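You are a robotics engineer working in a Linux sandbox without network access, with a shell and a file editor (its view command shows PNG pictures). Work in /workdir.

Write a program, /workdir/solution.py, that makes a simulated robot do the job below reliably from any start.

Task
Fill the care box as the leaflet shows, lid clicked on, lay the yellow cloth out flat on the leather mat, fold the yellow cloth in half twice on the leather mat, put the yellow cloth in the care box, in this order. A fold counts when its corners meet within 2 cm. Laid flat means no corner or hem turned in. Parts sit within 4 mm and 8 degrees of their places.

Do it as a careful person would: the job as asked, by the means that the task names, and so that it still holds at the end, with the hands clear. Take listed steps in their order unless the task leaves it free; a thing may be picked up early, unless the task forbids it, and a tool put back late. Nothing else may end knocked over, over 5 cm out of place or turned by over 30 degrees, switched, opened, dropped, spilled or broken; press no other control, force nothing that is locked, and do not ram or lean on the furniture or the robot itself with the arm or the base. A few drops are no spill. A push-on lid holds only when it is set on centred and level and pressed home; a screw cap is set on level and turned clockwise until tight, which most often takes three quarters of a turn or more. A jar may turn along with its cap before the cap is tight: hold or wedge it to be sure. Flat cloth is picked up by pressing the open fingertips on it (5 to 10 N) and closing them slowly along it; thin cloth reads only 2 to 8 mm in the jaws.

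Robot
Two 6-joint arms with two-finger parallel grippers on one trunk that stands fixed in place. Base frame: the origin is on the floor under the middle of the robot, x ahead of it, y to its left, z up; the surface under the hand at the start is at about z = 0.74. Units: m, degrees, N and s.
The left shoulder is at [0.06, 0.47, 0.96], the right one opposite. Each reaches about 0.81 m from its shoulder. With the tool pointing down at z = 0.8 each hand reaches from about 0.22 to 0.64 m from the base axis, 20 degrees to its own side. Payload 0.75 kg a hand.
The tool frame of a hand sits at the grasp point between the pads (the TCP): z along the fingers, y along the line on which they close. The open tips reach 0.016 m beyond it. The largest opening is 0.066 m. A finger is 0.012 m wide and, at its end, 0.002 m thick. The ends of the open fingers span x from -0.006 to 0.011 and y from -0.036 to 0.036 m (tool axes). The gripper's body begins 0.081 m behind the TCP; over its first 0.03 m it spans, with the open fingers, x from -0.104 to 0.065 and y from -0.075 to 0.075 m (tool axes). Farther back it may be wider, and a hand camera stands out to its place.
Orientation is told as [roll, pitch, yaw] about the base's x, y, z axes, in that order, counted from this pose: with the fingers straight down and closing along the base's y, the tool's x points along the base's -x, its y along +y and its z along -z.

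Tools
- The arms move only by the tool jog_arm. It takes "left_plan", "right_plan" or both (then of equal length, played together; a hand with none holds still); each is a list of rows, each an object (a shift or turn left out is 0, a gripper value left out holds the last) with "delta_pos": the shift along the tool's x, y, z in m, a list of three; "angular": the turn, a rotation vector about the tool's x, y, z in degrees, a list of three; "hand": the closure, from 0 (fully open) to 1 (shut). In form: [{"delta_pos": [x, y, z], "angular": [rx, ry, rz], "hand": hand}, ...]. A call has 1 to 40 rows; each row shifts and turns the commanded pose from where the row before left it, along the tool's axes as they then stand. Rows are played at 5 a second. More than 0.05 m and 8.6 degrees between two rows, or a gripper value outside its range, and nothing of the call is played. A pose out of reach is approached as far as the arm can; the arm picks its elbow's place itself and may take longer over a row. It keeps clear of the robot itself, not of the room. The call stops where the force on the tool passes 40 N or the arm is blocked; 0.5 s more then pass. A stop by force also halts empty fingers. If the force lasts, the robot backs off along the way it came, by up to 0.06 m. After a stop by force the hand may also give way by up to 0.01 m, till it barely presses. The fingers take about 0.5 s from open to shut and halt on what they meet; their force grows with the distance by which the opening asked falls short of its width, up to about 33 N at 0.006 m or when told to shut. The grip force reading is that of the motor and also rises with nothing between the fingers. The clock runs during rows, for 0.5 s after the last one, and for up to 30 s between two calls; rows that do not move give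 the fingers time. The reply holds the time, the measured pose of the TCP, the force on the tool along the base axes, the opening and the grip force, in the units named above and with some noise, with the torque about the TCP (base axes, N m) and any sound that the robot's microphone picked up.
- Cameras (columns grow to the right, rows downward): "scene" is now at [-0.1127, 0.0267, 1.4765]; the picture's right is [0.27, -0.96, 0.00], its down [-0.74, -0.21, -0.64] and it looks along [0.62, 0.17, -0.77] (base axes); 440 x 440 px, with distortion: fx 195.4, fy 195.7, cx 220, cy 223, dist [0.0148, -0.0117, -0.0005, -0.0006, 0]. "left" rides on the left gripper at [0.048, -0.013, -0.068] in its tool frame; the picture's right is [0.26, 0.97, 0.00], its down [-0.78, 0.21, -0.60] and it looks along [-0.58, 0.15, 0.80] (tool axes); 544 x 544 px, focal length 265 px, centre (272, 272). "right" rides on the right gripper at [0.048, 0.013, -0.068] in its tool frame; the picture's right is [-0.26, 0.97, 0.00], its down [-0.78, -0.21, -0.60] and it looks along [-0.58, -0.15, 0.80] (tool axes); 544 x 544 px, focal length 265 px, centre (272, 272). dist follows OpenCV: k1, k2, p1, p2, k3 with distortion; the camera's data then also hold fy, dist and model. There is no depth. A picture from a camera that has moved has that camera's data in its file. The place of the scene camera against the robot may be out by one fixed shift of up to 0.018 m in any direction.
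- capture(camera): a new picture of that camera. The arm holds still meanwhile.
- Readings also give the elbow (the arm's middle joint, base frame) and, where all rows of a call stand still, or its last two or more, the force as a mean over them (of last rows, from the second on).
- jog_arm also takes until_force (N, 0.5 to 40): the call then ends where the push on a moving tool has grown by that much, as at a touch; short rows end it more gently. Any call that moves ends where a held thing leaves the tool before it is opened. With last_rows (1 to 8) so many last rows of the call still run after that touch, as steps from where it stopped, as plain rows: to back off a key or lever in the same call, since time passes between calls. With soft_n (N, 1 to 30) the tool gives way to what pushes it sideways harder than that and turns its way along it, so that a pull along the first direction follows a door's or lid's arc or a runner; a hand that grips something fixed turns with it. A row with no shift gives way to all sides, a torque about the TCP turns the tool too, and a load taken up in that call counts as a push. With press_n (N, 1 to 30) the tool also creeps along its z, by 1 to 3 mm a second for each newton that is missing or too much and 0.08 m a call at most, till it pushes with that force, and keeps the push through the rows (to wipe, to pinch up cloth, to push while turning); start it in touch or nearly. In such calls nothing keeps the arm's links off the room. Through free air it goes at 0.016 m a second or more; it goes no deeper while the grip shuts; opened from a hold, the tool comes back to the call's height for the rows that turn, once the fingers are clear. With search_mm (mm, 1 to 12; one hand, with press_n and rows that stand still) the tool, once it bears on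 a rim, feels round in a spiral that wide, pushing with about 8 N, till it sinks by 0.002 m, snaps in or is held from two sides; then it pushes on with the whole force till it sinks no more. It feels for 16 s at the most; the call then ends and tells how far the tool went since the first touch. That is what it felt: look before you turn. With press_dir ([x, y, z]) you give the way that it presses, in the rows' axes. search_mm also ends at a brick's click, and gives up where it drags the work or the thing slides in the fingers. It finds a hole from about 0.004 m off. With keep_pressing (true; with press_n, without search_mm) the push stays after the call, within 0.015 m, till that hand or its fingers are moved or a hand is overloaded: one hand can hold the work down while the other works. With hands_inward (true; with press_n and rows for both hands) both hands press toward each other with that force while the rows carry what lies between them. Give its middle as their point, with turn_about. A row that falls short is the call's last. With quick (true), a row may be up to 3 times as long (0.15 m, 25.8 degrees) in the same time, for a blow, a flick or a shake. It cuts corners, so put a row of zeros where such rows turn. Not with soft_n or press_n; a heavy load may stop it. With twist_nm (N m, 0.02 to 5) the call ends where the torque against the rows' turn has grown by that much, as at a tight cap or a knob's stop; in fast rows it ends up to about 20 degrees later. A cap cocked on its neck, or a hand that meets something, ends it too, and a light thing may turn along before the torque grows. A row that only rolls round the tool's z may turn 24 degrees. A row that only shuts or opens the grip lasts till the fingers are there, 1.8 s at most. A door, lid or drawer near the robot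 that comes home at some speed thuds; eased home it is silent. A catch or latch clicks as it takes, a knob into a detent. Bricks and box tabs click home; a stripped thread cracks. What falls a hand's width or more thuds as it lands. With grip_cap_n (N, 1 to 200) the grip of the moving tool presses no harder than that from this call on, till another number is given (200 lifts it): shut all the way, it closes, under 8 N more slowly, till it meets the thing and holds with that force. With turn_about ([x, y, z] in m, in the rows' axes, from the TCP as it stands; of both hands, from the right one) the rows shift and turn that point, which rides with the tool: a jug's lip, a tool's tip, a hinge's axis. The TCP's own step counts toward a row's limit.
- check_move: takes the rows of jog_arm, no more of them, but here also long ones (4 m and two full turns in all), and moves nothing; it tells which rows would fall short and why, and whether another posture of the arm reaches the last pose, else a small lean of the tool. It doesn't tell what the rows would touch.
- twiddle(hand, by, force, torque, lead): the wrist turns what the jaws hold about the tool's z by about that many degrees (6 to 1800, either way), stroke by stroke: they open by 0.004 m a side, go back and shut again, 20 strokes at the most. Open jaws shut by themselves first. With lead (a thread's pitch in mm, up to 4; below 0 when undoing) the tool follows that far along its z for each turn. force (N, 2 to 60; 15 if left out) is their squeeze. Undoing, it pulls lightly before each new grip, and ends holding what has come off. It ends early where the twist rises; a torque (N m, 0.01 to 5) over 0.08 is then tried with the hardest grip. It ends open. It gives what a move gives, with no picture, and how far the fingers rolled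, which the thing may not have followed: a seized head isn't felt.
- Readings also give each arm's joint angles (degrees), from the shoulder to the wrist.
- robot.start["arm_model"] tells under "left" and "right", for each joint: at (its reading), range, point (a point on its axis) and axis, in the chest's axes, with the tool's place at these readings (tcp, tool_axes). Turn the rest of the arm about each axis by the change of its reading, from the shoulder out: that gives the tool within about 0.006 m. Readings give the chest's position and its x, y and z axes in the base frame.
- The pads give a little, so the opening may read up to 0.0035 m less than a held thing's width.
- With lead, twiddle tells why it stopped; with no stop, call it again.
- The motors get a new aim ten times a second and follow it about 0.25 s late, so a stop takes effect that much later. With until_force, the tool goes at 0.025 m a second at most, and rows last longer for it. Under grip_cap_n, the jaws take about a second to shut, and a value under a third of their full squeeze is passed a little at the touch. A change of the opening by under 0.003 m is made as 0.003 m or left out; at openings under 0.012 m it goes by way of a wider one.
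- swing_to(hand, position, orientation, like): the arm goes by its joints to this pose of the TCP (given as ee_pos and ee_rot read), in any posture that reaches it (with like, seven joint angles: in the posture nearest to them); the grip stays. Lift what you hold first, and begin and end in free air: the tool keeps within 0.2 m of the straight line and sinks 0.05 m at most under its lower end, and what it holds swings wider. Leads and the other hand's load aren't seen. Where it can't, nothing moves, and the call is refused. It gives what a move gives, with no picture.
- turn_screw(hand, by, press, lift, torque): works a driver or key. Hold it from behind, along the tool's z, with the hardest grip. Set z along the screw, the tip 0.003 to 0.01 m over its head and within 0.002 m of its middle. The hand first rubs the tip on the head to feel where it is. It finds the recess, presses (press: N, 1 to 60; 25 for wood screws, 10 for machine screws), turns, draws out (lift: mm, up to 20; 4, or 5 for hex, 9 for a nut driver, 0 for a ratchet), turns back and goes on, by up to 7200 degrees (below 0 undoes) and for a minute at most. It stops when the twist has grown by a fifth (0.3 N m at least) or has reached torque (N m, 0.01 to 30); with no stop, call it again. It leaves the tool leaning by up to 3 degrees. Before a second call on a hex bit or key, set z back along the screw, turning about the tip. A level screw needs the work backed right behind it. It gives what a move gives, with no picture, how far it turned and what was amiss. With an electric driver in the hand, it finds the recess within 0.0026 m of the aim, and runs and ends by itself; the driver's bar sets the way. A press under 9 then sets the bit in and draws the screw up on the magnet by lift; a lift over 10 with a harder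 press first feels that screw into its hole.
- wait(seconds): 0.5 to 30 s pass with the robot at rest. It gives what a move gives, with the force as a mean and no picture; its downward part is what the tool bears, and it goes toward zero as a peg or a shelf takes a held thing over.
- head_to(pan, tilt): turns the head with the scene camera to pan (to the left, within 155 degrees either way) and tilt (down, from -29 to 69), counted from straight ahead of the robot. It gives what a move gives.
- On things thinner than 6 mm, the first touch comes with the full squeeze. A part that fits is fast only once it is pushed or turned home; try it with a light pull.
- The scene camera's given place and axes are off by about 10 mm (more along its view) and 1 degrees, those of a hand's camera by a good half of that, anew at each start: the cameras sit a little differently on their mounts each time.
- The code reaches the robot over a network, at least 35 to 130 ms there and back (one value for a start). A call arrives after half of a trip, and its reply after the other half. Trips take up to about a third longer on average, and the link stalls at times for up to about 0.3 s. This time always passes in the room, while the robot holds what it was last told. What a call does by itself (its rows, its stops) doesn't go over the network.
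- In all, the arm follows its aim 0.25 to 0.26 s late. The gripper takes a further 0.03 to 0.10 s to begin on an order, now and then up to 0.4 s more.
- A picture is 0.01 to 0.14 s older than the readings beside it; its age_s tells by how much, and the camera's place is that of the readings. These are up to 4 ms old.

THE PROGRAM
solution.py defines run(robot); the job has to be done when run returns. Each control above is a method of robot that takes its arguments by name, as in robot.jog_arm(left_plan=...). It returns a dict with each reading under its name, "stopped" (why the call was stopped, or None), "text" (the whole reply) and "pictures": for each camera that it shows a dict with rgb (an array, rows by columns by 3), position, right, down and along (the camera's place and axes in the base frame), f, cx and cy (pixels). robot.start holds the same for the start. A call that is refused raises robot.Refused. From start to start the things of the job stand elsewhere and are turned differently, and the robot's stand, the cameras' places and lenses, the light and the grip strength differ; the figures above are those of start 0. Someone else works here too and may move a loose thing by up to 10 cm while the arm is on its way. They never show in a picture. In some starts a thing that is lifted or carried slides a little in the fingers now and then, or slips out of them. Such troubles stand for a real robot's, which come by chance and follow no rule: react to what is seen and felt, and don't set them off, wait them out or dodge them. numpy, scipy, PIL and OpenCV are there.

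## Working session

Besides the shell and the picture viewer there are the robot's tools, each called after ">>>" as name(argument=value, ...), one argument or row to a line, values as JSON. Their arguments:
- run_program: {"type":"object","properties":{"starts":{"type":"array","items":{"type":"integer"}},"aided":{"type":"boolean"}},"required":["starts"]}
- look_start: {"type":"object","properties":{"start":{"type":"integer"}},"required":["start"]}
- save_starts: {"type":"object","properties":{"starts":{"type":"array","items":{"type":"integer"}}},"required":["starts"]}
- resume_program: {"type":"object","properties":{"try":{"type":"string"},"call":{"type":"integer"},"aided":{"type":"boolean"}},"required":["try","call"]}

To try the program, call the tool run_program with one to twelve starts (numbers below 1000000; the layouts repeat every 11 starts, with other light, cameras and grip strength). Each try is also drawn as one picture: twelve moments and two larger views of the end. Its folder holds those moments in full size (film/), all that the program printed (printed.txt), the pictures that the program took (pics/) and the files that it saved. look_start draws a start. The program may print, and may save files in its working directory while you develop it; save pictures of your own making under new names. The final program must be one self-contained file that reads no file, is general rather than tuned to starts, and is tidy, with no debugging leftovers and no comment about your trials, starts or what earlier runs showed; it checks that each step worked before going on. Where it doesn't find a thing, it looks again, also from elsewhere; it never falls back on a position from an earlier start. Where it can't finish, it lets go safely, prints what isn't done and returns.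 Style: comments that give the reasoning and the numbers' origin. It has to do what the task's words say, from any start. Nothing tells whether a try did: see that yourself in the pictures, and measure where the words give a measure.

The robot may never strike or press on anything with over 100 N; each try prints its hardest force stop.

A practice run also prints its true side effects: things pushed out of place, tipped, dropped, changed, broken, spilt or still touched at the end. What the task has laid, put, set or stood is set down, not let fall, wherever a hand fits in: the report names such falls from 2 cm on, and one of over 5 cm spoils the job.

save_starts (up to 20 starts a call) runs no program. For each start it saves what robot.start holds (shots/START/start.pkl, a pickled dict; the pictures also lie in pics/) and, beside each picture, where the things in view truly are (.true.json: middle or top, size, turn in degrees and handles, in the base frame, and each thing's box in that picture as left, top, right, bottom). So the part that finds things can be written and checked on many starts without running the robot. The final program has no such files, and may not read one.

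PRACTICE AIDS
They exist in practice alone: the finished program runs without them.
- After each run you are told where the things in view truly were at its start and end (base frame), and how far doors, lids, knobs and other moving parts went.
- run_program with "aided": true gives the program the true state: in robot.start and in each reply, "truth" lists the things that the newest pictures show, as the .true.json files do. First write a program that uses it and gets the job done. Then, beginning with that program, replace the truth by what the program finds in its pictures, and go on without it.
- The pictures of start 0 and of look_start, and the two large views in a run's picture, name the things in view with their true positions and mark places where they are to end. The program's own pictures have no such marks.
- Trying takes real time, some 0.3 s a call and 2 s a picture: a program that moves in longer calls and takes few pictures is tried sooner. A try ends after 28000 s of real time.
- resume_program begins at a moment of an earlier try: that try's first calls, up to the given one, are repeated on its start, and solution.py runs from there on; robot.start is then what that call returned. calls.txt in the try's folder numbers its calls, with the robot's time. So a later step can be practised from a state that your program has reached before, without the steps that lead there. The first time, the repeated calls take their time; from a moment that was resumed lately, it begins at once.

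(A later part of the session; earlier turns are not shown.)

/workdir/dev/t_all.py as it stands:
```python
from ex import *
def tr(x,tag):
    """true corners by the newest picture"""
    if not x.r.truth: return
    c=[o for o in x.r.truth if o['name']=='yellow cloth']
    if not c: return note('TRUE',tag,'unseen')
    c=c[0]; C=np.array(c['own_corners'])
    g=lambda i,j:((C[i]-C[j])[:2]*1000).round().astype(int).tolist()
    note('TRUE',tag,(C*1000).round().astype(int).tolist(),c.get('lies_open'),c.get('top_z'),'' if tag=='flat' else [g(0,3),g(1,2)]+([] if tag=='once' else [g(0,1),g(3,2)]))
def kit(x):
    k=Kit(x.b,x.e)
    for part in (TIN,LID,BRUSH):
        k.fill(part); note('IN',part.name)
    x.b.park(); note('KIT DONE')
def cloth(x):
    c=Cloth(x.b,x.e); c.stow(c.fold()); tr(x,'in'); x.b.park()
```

```bash
cd /workdir; cat src/i_cloth.py
```

```text
# ----------------------------------------------------------------------------
# Handling the cloth
# ----------------------------------------------------------------------------
PRESS_REACH = 0.575      # a hand that presses needs some bend left in its arm
LEFT_PINCH_REACH = 0.7
FARTHEST = 0.725         # from the shoulder, along the table; farther off, a hand leans by over 45 degrees
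GATHER = 0.044           # the least opening that raises a pleat: narrower, the cloth stays flat
INSIDE = 0.011           # from a hem to the fingers' middle
SLACK = 0.004            # left in the hem between the hands, so that it is not torn out of them
SQUEEZE = 15             # well over the friction of the pressed fingertips


class Cloth:
    """Lays the cloth out, folds it twice and puts it into the box."""

    def __init__(self, body, eyes):
        self.body, self.eyes = body, eyes
        self.z = eyes.mat[2] + 0.001
        # The cloth's place: on the mat's near right part, where both hands reach its sides.
        self.middle = at_height(eyes.mat, self.z) - [0.025, np.clip(eyes.mat[1] - 0.177, 0, 0.035), 0]
        self.shape = "heap"

    # -- single moves ------------------------------------------------------------
    def carried(self, hand, point, yaw):
        """The most upright pose with the fingertips at a point."""
        return at_tips(point, self.body.arms[hand].leaning(np.asarray(point), yaw))

    def touching(self, hand, point, yaw, least=0.0, level=True):
        """The pose with the fingertips' lowest edge on a point."""
        axes = self.body.arms[hand].leaning(point, yaw, level, least, PRESS_REACH)
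        pos, axes = at_tips(point, axes)
        return pos + 0.0045 * np.clip(axes[2, 0] / 0.15, -1, 1) * axes[:, 0], axes

    def come_down(self, hand, pose, opening, within=0.001):
        body = self.body
        if body.travel(hand, *raised(pose, 0.03), opening=opening) or body.move(hand, raised(pose, 0.012), step=0.02):
            raise Miss("the hand's way was blocked")
        body.settle(hand, within=within, tries=3)
        if body.move(hand, raised(pose, 0.001), step=0.01):
            raise Miss("the fingers met something hard")

    def holds(self, hand):
        return 0.0007 < self.body.width(hand) < 0.025

    def seat(self, hand, pose, opening, within, force=7):
        """Presses the open fingertips on the cloth; again, if the joints give way along their closing line."""
        body, (pos, axes) = self.body, pose
        # Pressing tips the hand away from the shoulder by a degree, which would unload the farther finger.
        aim = at_tips(pos + axes @ PAD, rot(np.radians(0.7) * np.cross(UP, heading(body.arms[hand].outward(pos)))) @ axes)
        for _ in range(3):
            self.come_down(hand, aim, opening)
            body.press(hand, force, [{}] * 5)
            miss = at_height(body.pose(hand)[0] - pose[0], 0)
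            if abs(miss @ pose[1][:, 1]) < within:
                break
            aim = aim[0] - miss, aim[1]
        note("   pinch", hand, (1000 * (body.pose(hand)[0] - pose[0])).round(1), round(attitude_parts(pose[1])[1]), _)

    def gather(self, hand, start, end, shift, force, squeeze):
        """Closes the pressed fingers slowly from one opening to another, while the hand shifts."""
        body = self.body
        (pos, axes), steps = body.aim[hand], np.linspace(0, 1, 1 + int(np.ceil((start - end) / 0.0072)))[1:]
        rows = body.rows(hand, [(pos + t * shift, axes) for t in steps])
        for row, t in zip(rows, steps):
            row["hand"] = 1 - (start + t * (end - start)) / MAX_OPEN
        stopped = body.press(hand, force, rows + [{}], grip_cap_n=squeeze)
        # A pleat that settles reads as a slip, and ends the call before the fingers are shut.
        if not end and (stopped or body.width(hand) > 0.006):
            body.press(hand, force, [{"hand": 1.0}, {}, {}], grip_cap_n=200)
        note("   width", body.width(hand))

    def tipped(self, pose, inward, slope):
        """The pose, rolled so that the outer one of the open fingers is the lower one."""
        return at_tips(pose[0] + pose[1] @ PAD, rot(slope * np.cross(inward, UP)) @ pose[1])

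    def pinch(self, hand, pose, within=0.0013, force=7):
        """Raises a pleat of the top layer and grips it."""
        self.seat(hand, pose, GATHER, within, force)
        self.gather(hand, GATHER, 0.0, np.zeros(3), force, SQUEEZE)
        return self.holds(hand)

    def plough(self, edge, inward, step, opening, hand="left", lean=0):
        """Grips all layers at an edge; a pinch from above takes only the top one.

        One finger stands still on the cloth and pins its layers.  The other, lower by
        `step`, comes along the mat and ploughs the edge up against it.
        """
        yaw = 45 * self.body.arms[hand].sign
        pose = self.touching(hand, at_height(edge, self.z + step / 2) + (opening / 2 - 0.005) * inward,
                             yaw + wrap(bearing(inward) + 90 - yaw, 180), lean)
        self.seat(hand, self.tipped(pose, inward, step / opening), opening, 0.0013, 7)
        self.gather(hand, opening, 0.0, 0.6 * opening * inward, 7, 200)
        return self.holds(hand)

    def give_up_grip(self, hand):
        self.body.shift(hand, 0.035 * UP, step=0.015)
        self.body.set_opening([hand], MAX_OPEN, grip_cap_n=200)

    def rub(self, hand, force, *way, step=0.006):
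        """Presses on where the hand stands, and goes on pressing through some poses."""
        body, poses = self.body, []
        body.press(hand, force + 3, [{}] * 4)   # the joints' friction may pass for a lighter touch
        for pose in way:
            poses += body.line(hand, poses[-1] if poses else body.aim[hand], pose, step, turn=6)
        body.press(hand, force, body.rows(hand, poses))

    def carry(self, *way, step=0.02):
        """Moves the hands that hold the cloth through {hand: pose} way points."""
        body, hands = self.body, list(way[0])
        for _ in range(2):                      # a row may fall short at a joint's limit; the rest of the way is tried again
            if len(hands) == 2:
                body.move_both(*way, step=step)
            else:
                body.move(hands[0], *(goal[hands[0]] for goal in way), step=step)
            if not all(self.holds(hand) for hand in hands):
                raise Miss("the cloth slipped")
            if not (body.state["stopped"] or body.short):
                return
            way = way[np.argmin([norm(goal[hands[0]][0] - body.aim[hands[0]][0]) for goal in way]):]
        raise Miss("the hand's way was blocked")

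    def let_go(self, hands, opening, back, rise=0.05):
        """Opens the fingers slowly, draws them out along their length, and rises upright."""
        body, plans = self.body, {}
        body.set_opening(hands, opening, 3)
        for hand in hands:
            start = pos, axes = body.aim[hand]
            out = pos - back * axes[:, 2], axes
            above = self.carried(hand, out[0] + axes @ PAD + rise * UP, attitude_parts(axes)[0])
            plans[hand] = body.rows(hand, body.line(hand, start, out, 0.01) + body.line(hand, out, above, 0.02))
        body.play(plans)
        body.set_opening(hands, MAX_OPEN, grip_cap_n=200)

    def unhand(self, hand, outward):
        """Lets go of a hem that stands up between leaning fingers.

        The lower finger backs away level, so that the hem slides down its face and is not dragged.
        """
        body = self.body
        pos, axes = body.aim[hand]
        apart = axes[:, 1] * np.sign(axes[:, 1] @ outward)
        body.set_opening([hand], 0.012)         # opening reads as a slip, and would end the next call
        widths = np.linspace(0.012, 0.06, 6)
        rows = body.rows(hand, [(pos + w / 2 * (apart - 2 * apart[2] * UP), axes) for w in widths])
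        for row, width in zip(rows, widths):
            row["hand"] = 1 - width / MAX_OPEN
        if body.play({hand: rows + [{}]}):
            body.set_opening([hand], widths[-1], 2)
        body.shift(hand, 0.05 * UP, step=0.015)
        body.set_opening([hand], MAX_OPEN, grip_cap_n=200)

    def smooth(self, sheet):
        """Holds the folded cloth down near its middle corner, and strokes its layers out to the opposite one."""
        body, way = self.body, unit(sheet.ahead + sheet.left)
        start = at_height(sheet.corners[0] + 0.02 * way, self.z + 0.004)
        away = at_height(start - body.arms["right"].shoulder, 0)
        if norm(away) > FARTHEST + 0.003:
            self.slide(sheet.centre, sheet.centre - (norm(away) - FARTHEST + 0.012) * unit(away), 0)
            return self.smooth(self.look(sheet.centre - 0.02 * sheet.left, 0.28, 0.004))
        corner = start + 0.185 * way
        body.travel("left", *at_tips(corner + 0.08 * UP, attitude(bearing(way))))
        self.come_down("right", self.touching("right", start, bearing(away)), 0.012, within=0.003)
        body.press("right", 10, [{}] * 4)
        note("   pin", (1000 * (body.fingertips("right") - start)).round(), round(attitude_parts(body.aim["right"][1])[1]))
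        axes = attitude(bearing(way), 12, bearing(-way))
        self.come_down("left", at_tips(corner - 0.075 * way, axes), 0.03, within=0.002)
        self.rub("left", 2, at_tips(corner + 0.005 * way, axes))
        body.shift("left", 0.04 * UP, step=0.015)
        body.shift("right", 0.04 * UP, step=0.015)
        body.set_opening(HANDS, MAX_OPEN)
        return self.look(sheet.centre, 0.28, 0.004)

    def slide(self, start, end, yaw, turn=0.0):
        """Shifts and turns the folded cloth under the open fingertips: its layers cling to each other."""
        self.come_down("left", at_tips(start + 0.002 * UP, attitude(yaw)), MAX_OPEN, within=0.002)
        self.rub("left", 4, *(at_tips(start + t * (end - start) + 0.003 * UP, attitude(yaw + t * turn)) for t in (0.5, 1)))
        self.body.shift("left", 0.04 * UP, step=0.015)

    # -- looking -----------------------------------------------------------------
    def rough_look(self, park=True):
        if park:
            self.body.park()
        return Sheet([self.eyes.shoot("scene")], Area((0.22, -0.45), (0.72, 0.68), 0.003), self.z + 0.005)

    def look(self, target, distance, height=0.0):
        """The outline from two sides or more, so that the fingers hide none of it."""
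        self.body.park("right")
        views, area = [], Area.around(target, 0.6 * distance, 0.001)
        for count, (nearer, farther, yaw, tilt) in enumerate(((0.1, 1.14, -95, 12), (0, 1, 0, -4), (0, 1.1, -45, 4))):
            view = self.eyes.look("left", target - [nearer * distance, 0, 0], farther * distance, yaw, tilt=tilt)
            views += [view] if view else []
            sheet = Sheet(views, area, self.z + height) if count and views else None
            if sheet and not sheet.hidden:
                break
            if count: note("   hidden")
        if not sheet:
            raise Miss("the cloth is not to be seen")
        return sheet

    def close_look(self, hand, place):
        """The corner at a place, seen from above by the hand that is to pinch it; failing that, any tip there."""
        found = []
        for turn in (0, -45, 45):
            view = self.eyes.look(hand, place, 0.22, self.body.arms[hand].outward(place) + turn)
            found += seen_corners(view, Area.around(place, 0.12, 0.0007), self.z) if view else []
            found = sorted((corner for corner in found if norm(corner.tip - place) < (0.075 if corner.square else 0.03)),
                           key=lambda corner: (not corner.square, norm(corner.tip - place)))
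            if found and found[0].square:
                break
        if not found:
            raise Miss("a corner of the cloth was lost from sight")
        return found[0]

    def corners(self, hand, target):
        """The square corners that lie low, anticlockwise.  A raised fold may look like one, so heights are triangulated."""
        seen, tips = [], []
        for turn in (-75, 0, 75):
            view = self.eyes.look(hand, target, 0.32, self.body.arms[hand].outward(target) + turn)
            seen += [(corner, view) for corner in (seen_corners(view, Area.around(target, 0.27, 0.001), self.z) if view else [])]
        for first, _ in seen:
            same = [(corner, view) for corner, view in seen if norm(corner.tip - first.tip) < 0.02]
            if len({id(view) for corner, view in same if corner.square}) > 1:
                tip = meeting_point([(view.pos, corner.tip) for corner, view in same])
                if abs(tip[2] - self.z) < 0.009 and all(norm(tip - other) > 0.03 for other in tips):
                    tips.append(at_height(tip, self.z))
        note("   tips", [(1000 * tip[:2]).round().tolist() for tip in tips])
        return sorted(tips, key=lambda tip: bearing(tip - target))

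    # -- laying out --------------------------------------------------------------
    def take(self, hand, place, slope=0.0, margin=0.0):
        """Pinches a corner by the hem that is to be the cloth's side.  Returns the hand's yaw against that hem.

        `slope` is the cloth's rise from the corner inwards, and `margin` how far its top layer may be set back.
        """
        arm = self.body.arms[hand]
        for attempt, (deeper, force) in enumerate(((0.0, 9), (0.0, 11), (0.006, 14))):
            corner = self.close_look(hand, place)
            hems = corner.hems[::-1] if hand == "left" else corner.hems
            if attempt and norm(corner.tip - place) > 0.008:    # it went along with the finger that bore the load
                slope += 0.02 * np.sign((place - corner.tip) @ hems[0])
            place = corner.tip
            note("   take", hand, (1000 * corner.tip[:2]).round().tolist(), corner.square, [round(bearing(h)) for h in hems])
            for along, across in (hems, hems[::-1]):            # by the other hem only if the arm has to
                point = place + (GATHER / 2 + 0.007 + deeper + margin) * along + (INSIDE + 0.003 + deeper) * across
                yaw = bearing(along) + 90 * arm.sign            # this way round, the camera ends on the outside
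                pose = self.touching(hand, point, yaw + 180 * (abs(wrap(yaw - arm.outward(point))) > 140))
                yaw, tilt, _ = attitude_parts(pose[1])
                if tilt < 45 and arm.reaches(*pose):
                    if self.pinch(hand, self.tipped(pose, along, slope), within=0.004, force=force):
                        return wrap(yaw - bearing(hems[0]))
                    self.give_up_grip(hand)
                    break
            else:
                break
        raise Miss("a corner of the cloth was not gripped")

    def bring(self, hand, *way):
        """Carries the cloth through (point, yaw) way points."""
        self.carry(*({hand: self.carried(hand, point, yaw)} for point, yaw in way))

    def take_pair(self, left, right, slope=0.0, margin=0.0):
        """Takes two neighbouring corners as they lie."""
< truncated lines 263-360 >
...le(sheet), 0.03

    def spread(self, yaws, slack):
        """Lifts the cloth by two neighbouring corners and lays it on the mat, towards the robot."""
        body = self.body
        note("   yaws", yaws)
        apart = CLOTH_SIDE - 2 * (INSIDE + 0.002) - slack
        edge = self.middle - [CLOTH_SIDE / 2, 0, 0]

        def both(ahead, height, aside=0.0, narrower=0.0):
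            return {hand: self.carried(hand, edge + [ahead, aside + side * (apart - narrower) / 2, height], yaws[hand])
                    for hand, side in zip(HANDS, (1, -1))}

        aside = min(np.mean([body.fingertips(hand)[1] for hand in HANDS]) - edge[1], 0)
        self.carry({hand: raised(body.aim[hand], 0.05) for hand in HANDS},
                   both(0.065, 0.26, 0.8 * aside, 0.03), both(0.105, 0.36, 0.45 * aside, 0.01), both(0.245, 0.31), step=0.025)
        self.carry(both(0.29, 0.275), both(0.17, 0.19), both(0.05, 0.1), both(-0.018, 0.055), both(-0.04, 0.02))
        lying = self.rough_look(park=False).share
        note("   lying", round(lying, 2))
        if lying < 0.25:                        # bunched up under the hands, it would slide off the table
            self.carry(both(0.0, 0.08), both(0.12, 0.04))
            raise Miss("the cloth did not open")
        body.set_opening(HANDS, 0.03, 2)
        body.move_both(both(-0.046, 0.03), both(-0.04, 0.08), step=0.015)
        body.set_opening(HANDS, MAX_OPEN, grip_cap_n=200)

    def draw_back(self):
        """Draws the cloth to its place by the middle of its far hem."""
        for inside, opening in ((0.012, 0.0), (0.028, MAX_OPEN), (0.028, MAX_OPEN)):
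            sheet = self.look(self.middle - [0.02, 0, 0], 0.42)
            start = sheet.edge((sheet.corners[1] + sheet.corners[2]) / 2, sheet.ahead) - inside * sheet.ahead
            end = self.middle + [CLOTH_SIDE / 2 - inside, 0, 0]
            if norm(start - end) < 0.022 or sheet.share < 0.65:
                break
            self.come_down("left", self.touching("left", start, 0, level=opening > 0), opening, within=0.002)
            self.rub("left", 4, raised(self.touching("left", end, 0, level=opening > 0), 0.001))
            self.body.shift("left", 0.03 * UP, step=0.015)
            self.body.set_opening(["left"], MAX_OPEN)
        return sheet

    def stretch(self, sheet, pull=0.007):
        """Pulls the cloth taut from its near left to its far right corner."""
        body, ends = self.body, {}
        now, wanted = unit(sheet.corners[3] - sheet.corners[1]), heading(135)
        for hand, corner, side, inside in (("left", 3, 1, 0.045), ("right", 1, -1, 0.095)):
            start = sheet.corners[corner] - side * inside * now
            end = self.middle + side * (CLOTH_SIDE / np.sqrt(2) - inside + pull) * wanted
            ends[hand], away = end - start, at_height(start - body.arms[hand].shoulder, 0)
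            start = start - max(norm(away) - FARTHEST, 0) * unit(away)
            self.come_down(hand, self.touching(hand, start, bearing(away)), 0.03, within=0.002)
        for hand in HANDS:
            body.press(hand, 7, [{}] * 4)
        body.move_both({hand: (body.aim[hand][0] + ends[hand], body.aim[hand][1]) for hand in HANDS}, step=0.004)
        body.move_both({hand: raised(body.aim[hand], 0.04) for hand in HANDS}, step=0.015)
        body.set_opening(HANDS, MAX_OPEN)
        return self.look(self.middle, 0.42)

    def is_flat(self, sheet):
        """Slight waves make the outline up to 0.015 smaller than the cloth; a turned-in corner takes 0.02 and more off a side."""
        return sheet.is_rectangle(0.288, 0.288, 0.014) and sheet.angles.max() < 120 and sheet.share > 0.93

    def lay_out(self):
        """Works on the cloth, from whatever state, till it lies flat at its place."""
        for _ in range(6):
            try:
                self.spread(*self.get_pair())
                sheet = self.draw_back()
                tell("flat", sheet)
                for _ in range(2 * (sheet.share > 0.85)):
                    sheet = self.stretch(sheet)
                    tell("taut", sheet)
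                    if self.is_flat(sheet):
                        return sheet
            except Miss as miss:
                self.recover(miss)
        raise Trouble("the cloth does not lie flat")

    def recover(self, miss):
        """Lowers what the hands still hold of the cloth, and lets go."""
        print(f"{miss}; trying again")
        body, plans = self.body, {}
        for hand in HANDS:
            if self.holds(hand):
                low = self.carried(hand, at_height(body.fingertips(hand), self.z + 0.03), attitude_parts(body.aim[hand][1])[0])
                plans[hand] = body.rows(hand, body.line(hand, body.aim[hand], low, 0.02))
        if plans:
            body.play(plans)
        body.back_off(*HANDS)

    # -- folding -----------------------------------------------------------------
    def side_grips(self, sheet):
        """The middles of the left and right sides, and the way from the right one to the left one."""
        corners = sheet.corners
        middles = {"right": (corners[0] + corners[1]) / 2, "left": (corners[2] + corners[3]) / 2}
        left = unit(middles["left"] - middles["right"])
        return sheet.edge(middles["left"], left), sheet.edge(middles["right"], -left), left

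    def ridge(self, held):
        """Returns the poses in which the hands carry the cloth's middle line, by shift, height and lean.

        `held` are the poses in which they pinched its ends.
        """
        near = np.cross(UP, unit(at_height(held["left"][0] - held["right"][0], 0)))

        def both(nearer, height, lean):
            poses = {}
            for hand, (pos, axes) in held.items():
                arm, tips = self.body.arms[hand], pos + TIP * axes[:, 2] + nearer * near + height * UP
                axes = rot(np.radians(lean) * np.cross(UP, near)) @ axes
                for _ in range(20):             # leant back towards the shoulder as far as the reach asks
                    if arm.stretch(tips - TIP * axes[:, 2], axes) > arm.REACH:
                        axes = rot(np.radians(1) * np.cross(heading(arm.outward(tips)), UP)) @ axes
                poses[hand] = tips - TIP * axes[:, 2], axes
            return poses
        return both

    def drape(self, both, back, lean):
        """Lifts the cloth by its middle line, and lays the two hanging halves down together.

        The halves hang 0.13 m low.  The hands first drag their mere ends towards the robot, which
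        turns both the same way, and then come down on a curve that keeps them taut.
        """
        body = self.body
        self.carry(both(0, 0.16, 5), step=0.015)
        probe("up")
        self.carry(both(-back, 0.155, lean), step=0.015)
        body.settle(*HANDS, within=0.004, tries=2)
        self.carry(*(both(nearer - back, height, lean) for nearer, height in (
            (0, 0.128), (0.045, 0.118), (0.11, 0.098), (0.16, 0.06), (0.195, 0.012), (0.215, 0.002))), step=0.012)
        note("   q", [np.round(body.state[h + "_joint angles"][4:]).astype(int).tolist() for h in HANDS], [round(1000 * body.fingertips(h)[2]) for h in HANDS])
        body.set_opening(HANDS, 0.02, 3)
        body.move_both({hand: (pos - 0.03 * axes[:, 2], axes) for hand, (pos, axes) in body.aim.items()},
                       {hand: (pos + [0, -0.07 * body.arms[hand].sign, 0.07], axes) for hand, (pos, axes) in body.aim.items()}, step=0.012)
        body.set_opening(HANDS, MAX_OPEN, grip_cap_n=200)

    def pinch_edge(self, hand, edge, inward, lean):
        """Pinches the cloth at a point of its edge, along that edge.  Returns the hand's pose."""
        body = self.body
        for inside, force in ((INSIDE, 7), (INSIDE + 0.003, 11), (INSIDE + 0.006, 15)):
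            if self.pinch(hand, self.touching(hand, edge + inside * inward, bearing(inward), lean), force=force):
                return body.pose(hand)
            self.give_up_grip(hand)
        raise Miss("the cloth's edge was not gripped")

    def fold_once(self, sheet):
        left_side, right_side, left = self.side_grips(sheet)
        held = {"left": self.pinch_edge("left", left_side, -left, 0),
                "right": self.pinch_edge("right", right_side - 0.002 * np.cross(left, UP) - 0.001 * left, left, 24)}
        self.drape(self.ridge(held), 0.1, 15)
        sheet = self.look(self.middle, 0.34, 0.001)
        tell("once", sheet)
        probe("once")
        # Corners that miss each other by 0.02 make the strip 0.01 wider at that end.
        if not (sheet.is_rectangle(0.143, 0.291, 0.016) and sheet.sides[0] < 0.149 and sheet.sides[2] < 0.154 and sheet.share < 0.502):
            raise Miss("the first fold is uneven")
        return sheet

    def turn_to(self, sheet, place, turn, yaw):
        """Turns the folded cloth by some quarter turns, and squares it up at a place."""
        turn += yaw - sheet.yaw
        for _ in range(4):
            self.slide(sheet.centre, at_height(place, sheet.centre[2]), -turn / 2, 1.05 * turn + 4 * np.sign(turn))     # the cloth lags a little
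            sheet = self.look(place, 0.36, sheet.centre[2] - self.z)
            tell("spun", sheet)
            turn = yaw - sheet.yaw
            if abs(turn) < 6 and norm((sheet.centre - place)[:2]) < 0.015:
                break
        return sheet

    def moved_end(self, point, corner, left):
        """How the strip's left end, beside the left hand, has moved: its shift to the left and ahead, and its turn.

        `point` was on the end's edge, and `corner` 0.006 inside it on the first fold.
        """
        view, across, ahead = self.eyes.shoot("left"), np.arange(-0.02, 0.03, 0.0005), np.cross(left, UP)

        def leaves_cloth(start, way):
            line = view.project(start + np.outer(across, way))
            cloth, mat = (sample(view.mask(name), line) > 0.5 for name in ("cloth", "reddish"))
            return across[np.flatnonzero(cloth[:-10] & ~cloth[1:-9] & mat[10:])[:1]]

        found = [(along, edge) for along in np.arange(-0.05, 0.025, 0.005) for edge in leaves_cloth(point + along * ahead, left)]
        if len(found) < 8:
            return 0.0, 0.0, 0.0
        slope, shift = np.polyfit(*np.transpose(found), 1)
        nearer = leaves_cloth(corner + (shift + slope * (corner - point) @ ahead) * left, -ahead)
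        note("   EDGE", round(1000 * shift, 1), round(np.degrees(slope), 1), (1000 * nearer).round(1))
        # The edge slants to the left as the strip turns to the left, most often about the near end of the new fold.
        return shift, -nearer[0] if len(nearer) else -slope * CLOTH_SIDE / 2, np.degrees(slope)

    def take_edge(self, sheet, where, step, opening):
        """Ploughs up the edge that `where` picks on a sheet, as (point, inward).  Returns the sheet as it lay."""
        for lower in (0.0, -0.001, 0.0015):
            if self.plough(*where(sheet), step + lower, opening):
                return sheet
            self.give_up_grip("left")
            sheet = self.look(sheet.centre, 0.34, sheet.centre[2] - self.z)
        raise Miss("the folded cloth was not gripped")

    def fold_twice(self, sheet):
        """Takes both layers at the right end and lays them on the left end."""
        sheet = self.take_edge(sheet, lambda now: (now.edge(now.corners[1] - 0.07 * now.ahead, -now.left), now.left), 0.0035, 0.05)
        body, left, ahead = self.body, sheet.left, sheet.ahead
        probe("shut")
        snap("shut")
        start, axes = body.fingertips("left"), body.pose("left")[1]
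        end = sheet.edge(sheet.corners[2] - 0.067 * ahead, left)
        goal = end - 0.042 * left + 0.016 * UP

        def on_arc(t, lean):
            tips = start + (goal - start) * (1 - np.cos(np.pi * t)) / 2 + 0.08 * np.sin(np.pi * t) * UP
            turned = rot(-np.radians(lean) * ahead) @ axes
            return {"left": (tips - TIP * turned[:, 2], turned)}

        # The lean in mid-air tips the loose corners over to the proper side.
        self.carry(*(on_arc(t, np.interp(t, [0, 0.45, 0.6], [0, 45, 0])) for t in np.linspace(0.05, 1, 20)), step=0.015)
        # The lower half may have been dragged along.  With the hand turned a little, its near corner is in the picture.
        pos, turned = on_arc(1, 0)["left"]
        self.carry({"left": (pos, about_z(12) @ turned)})
        body.settle("left", within=0.002, tries=2)
        probe("landed")
        snap("landed")
        shift, along, turn = self.moved_end(end, sheet.edge(end - 0.006 * left, -ahead), left)
        goal = goal + shift * left + (along + np.radians(turn) * 0.042) * ahead
        left, ahead, axes = (about_z(turn) @ way for way in (left, ahead, axes))
        self.carry(on_arc(1, 0), on_arc(1, 49), step=0.01)
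        self.unhand("left", left)
        sheet = self.look(sheet.centre + 0.07 * left, 0.28, 0.004)
        probe("mid")
        tell("laid", sheet)
        sheet = self.smooth(sheet)
        tell("twice", sheet)
        probe("end")
        if not self.is_packet(sheet):
            raise Miss("the second fold is uneven")
        return sheet

    def is_packet(self, sheet):
        """Halves that lie 0.02 askew at their corners cover a twentieth more than a quarter of the cloth."""
        return sheet.is_rectangle(0.145, 0.145, 0.02) and 0.225 < sheet.share < 0.262

    def fold(self):
        for _ in range(4):
            try:
                return self.fold_twice(self.fold_once(self.lay_out()))
            except Miss as miss:
                self.recover(miss)
        raise Trouble("the cloth is not folded")

    # -- into the box ------------------------------------------------------------
    def stow(self, sheet):
        """Drags the cloth into the tray by its first fold: held at any other edge, its layers shift."""
        tray = placed(self.eyes.find_box(), [*TRAY, BOX_FLOOR - BOX_HEIGHT])
        place = np.array([tray[0], self.middle[1] + 0.03, sheet.centre[2]])
        sheet = self.turn_to(sheet, place, -90, 0)
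        probe("turned")
        sheet = self.take_edge(sheet, lambda now: (now.edge(now.centre, now.left), -now.left), 0.003, 0.045)
        probe("shut")
        way = [[tray[0], sheet.centre[1] + 0.09, self.z + 0.042], tray + [0, -0.09, 0.04], tray + [0, -0.02, 0.035], tray + [0, 0.045, 0.017]]
        self.carry(*({"left": at_tips(point, attitude(0))} for point in way), step=0.015)
        self.let_go(["left"], 0.03, 0.0)
        for _ in range(3):
            sheet = self.look(tray, 0.28, tray[2] - self.z + 0.005)
            tell("stowed", sheet)
            gap = at_height(tray - sheet.centre, 0)
            if norm(gap) < 0.012:
                break
            start = sheet.centre + 0.03 * unit(gap)
            self.slide(start, start + gap, -90)
        probe("stowed")
        if abs((sheet.outline - tray) @ about_z(self.eyes.box[3]))[:, :2].max() > TRAY_SIZE[0] / 2:
            raise Trouble("the cloth does not lie in the tray")
```

```bash
cd /workdir; cat dev/t_z5.py; cat src/z_run.py; cat dev/t_w.py
```

```text
from t_all import *
class Done(BaseException): pass
def hang(c,sheet,mode):
    b=c.body; way=sheet.ahead
    if not c.plough(sheet.edge(sheet.centre,-way),way,0.003,0.045): c.give_up_grip('left'); note('no grip'); return c.look(sheet.centre,0.3,0.004)
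    snap('edge')
    yaw=attitude_parts(b.aim['left'][1])[0]; final=yaw-sheet.yaw; end=np.array([0.335,c.middle[1]+0.06,c.z])
    P=lambda back,h:(end+[back,0,h],final); top=(0.19,0.14) if mode!='half' else (0.12,0.085)
    c.bring('left',(b.fingertips('left')+0.02*way+0.06*UP,yaw),(b.fingertips('left')+0.07*way+top[1]*UP,yaw),P(*top))
    if mode!='full':
        pos,ax=b.aim['left']; b.move('left',*[(pos+s*0.025*UP+0.015*s*way,ax) for s in (1,-0.2,1,-0.2,1,0)],step=0.045)
    probe('hung'); snap('hung')
    path=[(0.19,0.113),(0.15,0.104),(0.093,0.086),(0.048,0.053),(0.017,0.016),(0,0.008)][2*(mode=='half'):]
    c.carry(*({'left':c.carried('left',*P(*p))} for p in path),step=0.015)
    c.let_go(['left'],0.04,0.0)
    s=c.look(end+[0.04,0,0],0.28,0.004); probe('h_'+mode); tell('hung',s); return s
def unfold(c,s):
    b=c.body; p=at_height(s.corners[3]+0.045*s.ahead-0.032*s.left,c.z+0.005)
    for f in (6,9,12):
        if c.pinch('left',c.touching('left',p,s.yaw-90),0.003,f): break
        c.give_up_grip('left')
    start,axes=b.fingertips('left'),b.pose('left')[1]; goal=start-0.235*s.left+0.012*UP
    def at(t):
        tips=start+(goal-start)*(1-np.cos(np.pi*t))/2+0.11*np.sin(np.pi*t)*UP
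        return {'left':c.carried('left',tips,s.yaw-90)}
    c.carry(*map(at,np.linspace(0.1,1,10)),step=0.02); snap('back')
    b.set_opening(['left'],0.03,2); b.shift('left',-0.03*s.left+0.004*UP,step=0.01); b.shift('left',0.05*UP,step=0.02); b.set_opening(['left'],MAX_OPEN,grip_cap_n=200)
    s=c.look(c.middle-[0.04,0,0],0.34,0.001); probe('unfolded'); tell('once',s); return s
def redrape(c,s):
    b=c.body; held={}
    for hand,k,side,lean in (('left',3,-1,0),('right',0,1,24)):
        if not c.plough(s.edge(s.corners[k]+0.032*side*s.left+0.03*s.ahead,-s.ahead),s.ahead,0.003,0.045,hand,lean): raise Miss('no edge')
        held[hand]=b.pose(hand)
    mid=(held['left'][0]+held['right'][0])/2; R=about_z(-s.yaw); to=at_height([0.45,c.middle[1]],mid[2])
    c.carry({h:raised(b.aim[h],0.08) for h in HANDS},step=0.015)
    held={h:(to+R@(p-mid),R@a) for h,(p,a) in held.items()}
    c.drape(c.ridge(held),0.1,15)
    s=c.look(c.middle,0.34,0.001); probe('redraped'); tell('once',s); return s
A=[5,9,16,23,25,26,29,31,2,24,27,32]
def go(x):
    c=Cloth(x.b,x.e); b=x.b; play=b.play; i=A.index(START)
    def timed(*a,**k):
        if b.state['time']>570: raise Done
        return play(*a,**k)
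    b.play=timed
    try:
        Kit(x.b,x.e).place_box()
        def no(s): raise Done
        c.untangle=no
        Cloth.is_flat=lambda self,s: s.share>0.88
        s=c.lay_out()
        Sheet.is_rectangle=lambda *a:True
        try: s=c.fold_once(s)
        except Miss as m: c.recover(m); s=c.look(c.middle,0.34,0.001)
        if not 0.42<s.share<0.56: return
        smooth=c.smooth; c.smooth=lambda s:s; c.is_packet=lambda s:True
        s=c.fold_twice(s)
        for op in [('full','smooth'),('smooth','shake'),('shake','smooth'),('half','smooth'),('smooth','full'),('shake','smooth')][i%6]:
            try:
                if op=='smooth': c.smooth=smooth; s=smooth(s); probe('h_smooth'); tell('smoothed',s)
                else: s=hang(c,s,op)
            except Miss as m: c.recover(m); s=c.look(c.middle,0.34,0.004)
        s=redrape(c,unfold(c,s))
        if 0.42<s.share<0.56: c.fold_twice(s)
    except Done: note('time up')
# ----------------------------------------------------------------------------
# The job
# ----------------------------------------------------------------------------
def run(robot):
    body = Body(robot)
    eyes = Eyes(body)
    steps_left = ["tin", "lid", "brush", "folding the cloth", "the cloth into the box"]
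    cloth = None
    try:
        eyes.survey()
        kit = Kit(body, eyes)
        for part in (TIN, LID, BRUSH):
            kit.fill(part)
            steps_left.pop(0)
        cloth = Cloth(body, eyes)
        sheet = cloth.fold()
        steps_left.pop(0)
        cloth.stow(sheet)
        print("The job is done.")
    except (Trouble, Miss, robot.Refused) as trouble:
        print(f"Stopped: {trouble}.  Not done: {', '.join(steps_left)}.")
        if cloth:
            cloth.recover(trouble)
        else:
            body.back_off(*HANDS)
    body.park()
from t_all import *
def go(x):
    kit(x)
    c=Cloth(x.b,x.e)
    if START in (24,27,29,32):
        try: c.fold_once(c.lay_out())
        except Miss as m: note(m)
        note('FORCED RESET')
    c.stow(c.fold()); x.b.park(); note('ALL DONE')
```

```bash
cd /workdir; sed -n 258,365p src/i_cloth.py
```

```text
        """Carries the cloth through (point, yaw) way points."""
        self.carry(*({hand: self.carried(hand, point, yaw)} for point, yaw in way))

    def take_pair(self, left, right, slope=0.0, margin=0.0):
        """Takes two neighbouring corners as they lie."""
        body = self.body
        body.park("right")
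        yaws = {"left": self.take("left", left, slope, margin)}
        tips, axes = body.fingertips("left"), body.aim["left"][1]
        slack = 0.26 - norm(left - right)
        if slack > 0.01:                        # the hem lets this hand go out of the other one's way
            self.carry({"left": at_tips(tips + 0.03 * UP, axes)})
            tips = tips + [0.025, slack, 0.05]
            self.carry({"left": at_tips(tips, body.arms["left"].leaning(tips, attitude_parts(axes)[0], least=30))})
        try:
            return {"right": self.take("right", right, 0.0, margin), **yaws}
        except Miss:
            body.back_off("right")
            self.carry({"left": (body.aim["left"][0] + [0, 0.02, 0.01], body.aim["left"][1])})
            return {"right": self.take("right", right, 0.0, margin), **yaws}

    def take_tip(self, hand, place, outward, inside=0.027):
        """Pinches the outermost tip near a place.  The fingers close across it, so it may be flat or bunched."""
        arm = self.body.arms[hand]
        for deeper, force in ((0.0, 9), (0.006, 12), (0.015, 14)):
            view = self.eyes.look(hand, place, 0.22, arm.outward(place))
            outline = Sheet([view] if view else [], Area.around(place, 0.1, 0.001), self.z).outline
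            outline = np.roll(outline, -np.argmax(outline @ outward), 0)
            place, inward = outline[0], unit(outline[35] + outline[-35] - 2 * outline[0] - 0.02 * outward)
            point = place + (inside + deeper) * inward
            note("   tip", hand, (1000 * place[:2]).round().tolist(), round(bearing(inward)))
            for yaw in (bearing(inward), bearing(-inward), arm.outward(point)):
                pose = self.touching(hand, point, yaw)
                if abs(wrap(yaw - arm.outward(point))) < 150 and attitude_parts(pose[1])[1] < 45 and arm.reaches(*pose):
                    if self.pinch(hand, pose, within=0.004, force=force):
                        return
                    self.give_up_grip(hand)
                    break
        raise Miss("a tip of the cloth was not gripped")

    def trail(self):
        """Lets the cloth hang from the left hand and trails it across the mat.  Returns its end, which is a corner."""
        tips = self.body.fingertips("left")
        self.bring("left", (tips + 0.2 * UP, attitude_parts(self.body.aim["left"][1])[0]), *((self.middle + shift, -90) for shift in (
            [0, -0.1, 0.42], [-0.01, -0.21, 0.42], [-0.01, -0.21, 0.36], [-0.02, -0.01, 0.22], [-0.02, 0.15, 0.025])))
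        outline = self.rough_look(park=False).outline
        return at_height(outline[np.argmin(outline[:, 1])], self.z)

    def untangle(self, sheet):
        """Gets hold of two neighbouring corners of a cloth that shows none.

        Held by any point, the cloth hangs with a corner lowest, and held by that one, with the opposite one lowest.
        Held by both of these, it hangs with the other two lowest.
        """
        body, outward, self.shape = self.body, heading(60), "crumpled"
        end, inside = at_height(sheet.outline[np.argmax(sheet.outline @ outward)], self.z), 0.04     # the top layer alone
        if norm((end - body.arms["left"].shoulder)[:2]) > LEFT_PINCH_REACH - 0.04:
            self.take_tip("right", end, outward)
            tips, end = body.fingertips("right"), at_height([0.38, 0.02], self.z)
            self.bring("right", (tips + 0.04 * UP, 60), (end + 0.02 * UP, 60))
            self.let_go(["right"], 0.03, 0.0)
        body.park("right")
        for _ in range(3):
            self.take_tip("left", end, outward, inside)
            end, outward = self.trail(), heading(-90)
            length = norm((end - body.fingertips("left"))[:2])
            note("   trailed", round(1000 * length))
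            probe("trail")
            if length > 0.33:                   # of a diagonal of 0.42
                break
            self.let_go(["left"], 0.03, 0.0)
            inside = 0.027 if length > 0.22 else 0.04
        self.take_tip("right", end, outward)
        apart = norm(body.fingertips("left") - body.fingertips("right")) - 0.035

        def both(ahead, height):
            return {hand: self.carried(hand, self.middle + [ahead, side * apart / 2 - 0.06, height], -90 * side)
                    for hand, side in zip(HANDS, (1, -1))}

        self.carry(both(-0.04, 0.12), both(0.02, 0.27), both(0.16, 0.26), both(0.16, 0.2), both(0.09, 0.18),
                   both(-0.01, 0.15), both(-0.09, 0.09), both(-0.14, 0.02), step=0.025)
        self.let_go(["left"], 0.03, 0.0)
        body.park("left")
        probe("triangle")
        outline = self.rough_look(park=False).outline
        self.take_tip("left", at_height(outline[np.argmax(outline[:, 0])], self.z), heading(0), 0.035)
        probe("apex")
        return {"left": -45, "right": 45}

    def get_pair(self):
        """Gets hold of two neighbouring corners, however the cloth lies.  Returns the hands' yaws, and their grips' slack."""
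        sheet, heaped = self.rough_look(), self.shape == "heap"
        note("rough", sheet.centre, round(sheet.share, 2), self.shape)
        # A folded cloth's outline has corners that are none of its own; the first heap's or a spread one's has not.
        if heaped or sheet.share > 0.7:
            tips = self.corners("right" if sheet.centre[1] < self.middle[1] - 0.16 else "left", sheet.centre)
            pairs = [(left, right) for left, right in zip(tips, tips[1:] + tips[:1])
                     if (0.15 if heaped else 0.25) < norm(right - left) < 0.32 and -120 < bearing(right - left) < -10]
            pair = min(pairs, key=lambda pair: pair[0][0] + pair[1][0], default=None)
            self.shape = "crumpled"
            if pair and norm((pair[0] - self.body.arms["left"].shoulder)[:2]) < LEFT_PINCH_REACH:
                return self.take_pair(*pair, slope=0.02 * heaped), SLACK
        return self.untangle(sheet), 0.03

    def spread(self, yaws, slack):
        """Lifts the cloth by two neighbouring corners and lays it on the mat, towards the robot."""
        body = self.body
        note("   yaws", yaws)
```

```bash
cd /workdir; for s in 2 5 9 16 23 25 26 27 29 31 32; do echo "== $s"; grep -A8 'P unfolded' runs/165_start$s/notes.txt | head -4| cut -c1-200; done; echo; cat runs/165_start24/notes.txt | cut -c1-220 | head -40; grep -i 'box' runs/165_start26/notes.txt | head
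```

```text
== 2
285    P unfolded A [423, 285] D [7, -7] CB [78, 1] 777
285 once 0.379 [134, 222, 131, 227] [268, 253] [123, 102, 113, 100] [367, 159] 1 TRUE 0.39 z777 [10, 78]
303    pinch left [-0.4  0.7 -0.5] 4 2
305    width 0.0062
== 5
262    P unfolded A [470, 312] D [-3, -4] B [-22, -150, 35] C [75, -157, 0] 780
262 once 0.318 [80, 228, 139, 216] [249, 243] [90, 95, 97, 113] [475, 191] 34 TRUE 0.33 z780 [5, 97]
269    pinch left [-0.2 -1.9 -0.4] 4 0
270    width 0.0022
== 9
== 16
254    P unfolded A [440, 242] D [3, -20] B [-77, -118, 3] C [-68, -165, 0] 788
254 once 0.356 [117, 224, 141, 221] [268, 246] [149, 114, 103, 99] [378, 124] 3 TRUE 0.37 z788 [20, 48]
261    pinch left [-0.3  0.1 -0.1] 4 0
263    width 0.0067
== 23
262    P unfolded A [436, 229] D [-4, 0] B [-83, -99, 1] C [-69, -125, 9] 784
262 once 0.352 [125, 195, 148, 223] [257, 239] [125, 103, 98, 93] [372, 119] 7 TRUE 0.36 z784 [4, 30]
269    pinch left [ 0.2  2.1 -1.1] 4 0
270    width 0.0046
== 25
272    P unfolded A [497, 205] D [0, -3] CB [41, -3] 780
272 once 0.307 [109, 190, 141, 184] [239, 209] [112, 166, 91, 99] [473, 87] 28 TRUE 0.3 z780 [3, 41]
279    pinch left [ 0.3 -0.1  2.4] 4 0
280    width 0.0012
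== 26
253    P unfolded A [432, 276] D [12, -15] CB [53, -3] 769
253 once 0.400 [137, 236, 131, 234] [278, 263] [112, 114, 123, 104] [393, 142] 5 TRUE 0.4 z769 [19, 53]
258    pinch left [ 0.9 -0.  -0.7] 4 0
259    width 0.0021
== 27
279    P unfolded A [303, 195] D [0, -8] B [-2, -23, 6] C [-36, -55, -8] 775
279 once 0.160 [89, 169, 99, 110] [177, 155] [144, 90, 79, 108] [264, 98] -4 TRUE 0.17 z775 [8, 15]
282 SHORT [('left', [230.0, 112.0, 793.0], [229.0, 114.0, 771.0])]
284    pinch left [ 0.5 -1.5 32.7] 4 0
== 29
291    P unfolded A [457, 199] D [-3, -1] B [5, -102, 13] C [18, -99, 12] 783
291 once 0.319 [125, 179, 144, 176] [225, 220] [139, 122, 103, 100] [440, 84] 28 TRUE 0.31 z783 [3, 13]
297    pinch left [ 1.3 -0.  -0.3] 4 0
298    width 0.0024
== 31
282    P unfolded A [413, 210] D [-2, -5] B [-103, -73, 2] C [-76, -140, 31] 781
282 once 0.329 [129, 180, 145, 202] [244, 225] [122, 118, 92, 96] [375, 91] 17 TRUE 0.33 z781 [5, 72]
289    pinch left [ 1.5 -1.9  0.3] 4 0
290    width 0.0048
== 32
270    P unfolded A [439, 278] D [4, -10] B [-99, -104, 2] C [-86, -167, 20] 783
270 once 0.355 [116, 193, 142, 242] [273, 226] [123, 143, 97, 98] [388, 154] 11 TRUE 0.36 z783 [11, 64]
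277    pinch left [ 1.  -2.9 -0.7] 4 0
278    width 0.0036

29 rough [ 0.403 -0.161  0.747] 0.21 heap
38    tips [[498.0, -231.0], [329.0, -154.0]]
42    take left [328.0, -152.0] True [21, -79]
48    pinch left [ 1.8 -4.3  1. ] 34 0
49    width 0.0032
54    take right [473.0, -187.0] True [111, -161]
60    pinch right [ 1.3  2.2 -2.8] 0 0
61    width 0.0021
61    yaws {'right': np.float64(-90.00000000000001), 'left': np.float64(-90.0)}
64    lying 0.26
74 the cloth is not to be seen; trying again
79 the cloth is not to be seen; trying again
83 the cloth is not to be seen; trying again
87 the cloth is not to be seen; trying again
91 the cloth is not to be seen; trying again
95 the cloth is not to be seen; trying again
98 Traceback (most recent call last):
  File "/workdir/dev/ex.py", line 66, in run
    try: go(x)
         ~~^^^
  File "/workdir/dev/t_z5.py", line 51, in go
    s=c.lay_out()
  File "/workdir/src/i_cloth.py", line 435, in lay_out
    raise Trouble("the cloth does not lie flat")
lib.Trouble: the cloth does not lie flat
```

```bash
cd /workdir; ls runs/165_start24 runs/165_start24/film runs/165_start24/pics | head -80; grep -h 'lying' runs/16[0-5]_*/notes.txt | awk '{print $NF}' | sort | uniq -c | tr '\n' ';'; cat dev/k5.py
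```

```text
runs/165_start24:
calls.txt
data.pkl
film
film.png
notes.txt
pics
printed.txt
solution.py

runs/165_start24/film:
00_0s.png
01_11s.png
02_32s.png
03_42s.png
04_53s.png
05_73s.png
06_84s.png
07_104s.png
08_112s.png
09_125s.png
10_133s.png
11_138s.png

runs/165_start24/pics:
000_left.json
000_left.png
000_right.json
000_right.png
000_scene.json
000_scene.png
003_scene.json
003_scene.png
006_left.json
006_left.png
028_scene.json
028_scene.png
031_left.json
031_left.png
033_scene.json
033_scene.png
036_right.json
036_right.png
040_right.json
040_right.png
044_right.json
044_right.png
049_left.json
049_left.png
064_right.json
064_right.png
078_scene.json
078_scene.png
086_left.json
086_left.png
090_left.json
090_left.png
095_scene.json
095_scene.png
099_scene.json
099_scene.png
103_scene.json
103_scene.png
107_scene.json
107_scene.png
111_scene.json
111_scene.png
      1 0.19;      1 0.23;      1 0.24;      1 0.26;      1 0.3;      1 0.42;      1 0.49;      1 0.53;      1 0.54;      1 0.57;      1 0.6;      5 0.62;      6 0.63;      6 0.64;     11 0.65;      7 0.66;      8 0.67;      4 0.68;      2 0.69;      2 0.7;"""k5.py RUNS: per run pleat close-ups and the end from above"""
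import sys,re; sys.path.insert(0,'/workdir/dev')
from lib import *
ims=[];lab=[];N=int(sys.argv[4]) if len(sys.argv)>4 else 300
for r in [q for a in sys.argv[1].split(',') for q in sorted(glob.glob(f'/workdir/runs/{a}'+('' if '_' in a else '_*')))]:
    n=r.split('/')[-1]; d,V=views(n); tags=[p['tag'] for p in d['pics']]
    for t in sys.argv[2].split(','):
        if t in('end','mid','stowed','turned','once'):
            if 'probe '+t not in tags: ims.append(np.zeros((N,N,3),np.uint8)); lab.append(''); continue
            i=tags.index('probe '+t); c=np.array(T(d['pics'][i]['truth'],'yellow cloth')['centre'])[:2]; v=V(i-1); A=Area(c-0.12,c+0.12,0.24/N)
            im=np.clip(v.flatten(v.rgb,A,0.745),0,255).astype(np.uint8)[::-1,::-1,::-1].copy(); l=t
        elif t.startswith('S'):
            if 'probe '+t[1:] not in tags: ims.append(np.zeros((N,N,3),np.uint8)); lab.append(''); continue
            i=tags.index('probe '+t[1:]); c=V(i).project(np.array([[0.43,0.13,0.8]]))[0].astype(int); im=np.ascontiguousarray(d['pics'][i]['rgb'][c[1]-45:c[1]+45,c[0]-45:c[0]+45,::-1]); l=t
        else:
            wide=t.startswith('W'); t=t[wide:]
            if 'snap '+t not in tags: ims.append(np.zeros((N,N,3),np.uint8)); lab.append(''); continue
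            p=d['pics'][tags.index('snap '+t)]; im=(p['rgb'] if wide else p['rgb'][90:310,190:410])[...,::-1].astype(np.float32)/255
            im=(np.clip(im/np.percentile(im,99.5),0,1)**0.6*255).astype(np.uint8); l=t+' %.1f'%(1000*p['state'][p['cam']+'_width'])
        ims.append(cv2.resize(im,(N,N),interpolation=cv2.INTER_CUBIC if im.shape[0]<N else cv2.INTER_AREA)); lab.append(n.replace('start','')+' '+l)
mont(ims,'/workdir/dev/m.png',cols=int(sys.argv[3]),size=(N,N),labels=lab)
```

```bash
cd /workdir; python3 -c "
import cv2,numpy as np
d='runs/165_start24/'
fs=['pics/049_left.png','pics/064_right.png','film/04_53s.png','pics/078_scene.png','film/05_73s.png','pics/095_scene.png']
ims=[cv2.resize(cv2.imread(d+f),(500,500)) for f in fs]
cv2.imwrite('dev/m.png',np.vstack([np.hstack(ims[:3]),np.hstack(ims[3:])]))
"; grep -l 'lying 0.\(19\|23\|24\|26\|3$\|42\|49\)' runs/16[0-5]_*/notes.txt; for f in $(grep -l 'lying 0.\(19\|23\|24\|26\|3$\|42\|49\)' runs/16[0-5]_*/notes.txt); do echo $f; grep -B9 -A2 'lying 0.\(19\|23\|24\|26\|3$\|42\|49\)' $f | cut -c1-150; done
```

```text
runs/160_start24/notes.txt
runs/160_start27/notes.txt
runs/160_start32/notes.txt
runs/163_start26/notes.txt
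runs/164_start1/notes.txt
runs/164_start22/notes.txt
runs/165_start24/notes.txt
runs/160_start24/notes.txt
454 spun 0.485 [146, 294, 148, 280] [324, 321] [102, 96, 93, 94] [431, 164] -14 TRUE 0.5 z757 [3, 4]
467 spun 0.492 [147, 296, 148, 286] [326, 327] [102, 93, 93, 93] [438, 170] -1 TRUE 0.5 z754 [3, 4]
470    take left [366.0, 317.0] True [0, -87]
475    pinch left [ 2.  -0.7  0.9] 0 0
476    width 0.0021
479    take right [358.0, 30.0] True [-8, 89]
486    pinch right [2.6 5.2 1. ] 10 0
487    width 0.0022
487    yaws {'right': np.float64(90.0), 'left': np.float64(-90.0)}
490    lying 0.23
491 the cloth did not open; trying again
499 rough [0.395 0.172 0.747] 0.31 sheet
runs/160_start27/notes.txt
453 spun 0.493 [144, 289, 147, 293] [327, 324] [100, 100, 92, 98] [430, 176] -7 TRUE 0.5 z752 [3, 4]
468 spun 0.494 [144, 291, 146, 292] [327, 325] [100, 101, 92, 98] [430, 174] -5 TRUE 0.5 z752 [3, 3]
471    take left [370.0, 328.0] True [-6, -95]
476    pinch left [ 0.2 -0.3  1.5] 0 0
477    width 0.0027
480    take right [347.0, 40.0] True [-8, 87]
487    pinch right [2.6 3.5 1.9] 11 0
488    width 0.0025
488    yaws {'right': np.float64(90.0), 'left': np.float64(-90.0)}
491    lying 0.19
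492 the cloth did not open; trying again
501 rough [0.39  0.177 0.747] 0.33 sheet
runs/160_start32/notes.txt
443 spun 0.484 [144, 293, 145, 276] [322, 316] [96, 103, 96, 101] [421, 165] -16 TRUE 0.5 z757 [3, 3]
456 spun 0.488 [144, 291, 145, 284] [324, 320] [95, 104, 95, 100] [428, 170] -2 TRUE 0.49 z755 [3, 4]
459    take left [361.0, 316.0] True [0, -96]
466    pinch left [ 1.5 -1.9  1.4] 0 0
467    width 0.0027
470    take right [351.0, 31.0] True [-2, 92]
477    pinch right [1.8 5.2 0.5] 10 0
478    width 0.0022
478    yaws {'right': np.float64(90.0), 'left': np.float64(-90.0)}
481    lying 0.24
482 the cloth did not open; trying again
491 rough [0.39  0.189 0.747] 0.32 sheet
runs/163_start26/notes.txt
138 rough [0.365 0.187 0.748] 0.87 sheet
147    tips [[492.0, 36.0], [503.0, 322.0]]
150    take left [506.0, 324.0] True [-98, 175]
157    pinch left [ 5.2 -2.8  0.7] 0 0
158    width 0.0021
161    take right [494.0, 44.0] True [83, 172]
167    pinch right [3.  2.4 1.5] 32 0
168    width 0.0023
168    yaws {'right': np.float64(-0.6991376984453268), 'left': np.float64(90.0)}
171    lying 0.49
197 flat 0.940 [290, 289, 286, 272] [401, 403] [101, 106, 91, 96] [436, 170] 0 TRUE 0.94 z762 [271, 283, 290, 292, 398, 405]
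217 taut 0.946 [290, 291, 285, 279] [398, 412] [102, 104, 91, 98] [441, 176] 1 TRUE 0.94 z752 [414, 396]
runs/164_start1/notes.txt
320    tip right [452.0, -38.0] 107
327    pinch right [ 2.   1.3 -4.2] 12 0
328    width 0.0034
334    P triangle A [301, -76] D [178, 180] CB [-180, 193] 779
338    tip left [479.0, 110.0] 178
345    pinch left [ 3.4 -2.   0.6] 0 0
346    width 0.0018
347    P apex A [302, -77] D [174, 163] CB [-131, 214] 770
347    yaws {'left': -45, 'right': 45}
350    lying 0.3
360 flat 0.470 [126, 244, 188, 249] [286, 295] [116, 103, 96, 98] [317, 180] -8 TRUE 0.53 z772 [160, 198, 241, 247, 299, 305]
362 rough [0.309 0.178 0.747] 0.5 crumpled
runs/164_start22/notes.txt
109    pinch right [ 0.5  1.2 -0.5] 0 0
110    width 0.0022
116    P triangle A [298, 308] D [153, -181] CB [-163, -180] 775
120    tip left [457.0, 121.0] -177
126    pinch left [ 1.2 -1.7  0.3] 0 0
127 STOP 127 in row 6 (left hand): the held thing left the tool
128    width 0.0018
129    P apex A [325, 323] D [135, -200] CB [-167, -179] 773
129    yaws {'left': -45, 'right': 45}
132    lying 0.42
142    hidden
159 flat 0.942 [282, 289, 289, 285] [412, 398] [87, 85, 91, 106] [430, 183] -4 TRUE 0.95 z753 [285, 285, 287, 289, 399, 412]
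runs/165_start24/notes.txt
29 rough [ 0.403 -0.161  0.747] 0.21 heap
38    tips [[498.0, -231.0], [329.0, -154.0]]
42    take left [328.0, -152.0] True [21, -79]
48    pinch left [ 1.8 -4.3  1. ] 34 0
49    width 0.0032
54    take right [473.0, -187.0] True [111, -161]
60    pinch right [ 1.3  2.2 -2.8] 0 0
61    width 0.0021
61    yaws {'right': np.float64(-90.00000000000001), 'left': np.float64(-90.0)}
64    lying 0.26
74 the cloth is not to be seen; trying again
79 the cloth is not to be seen; trying again
```

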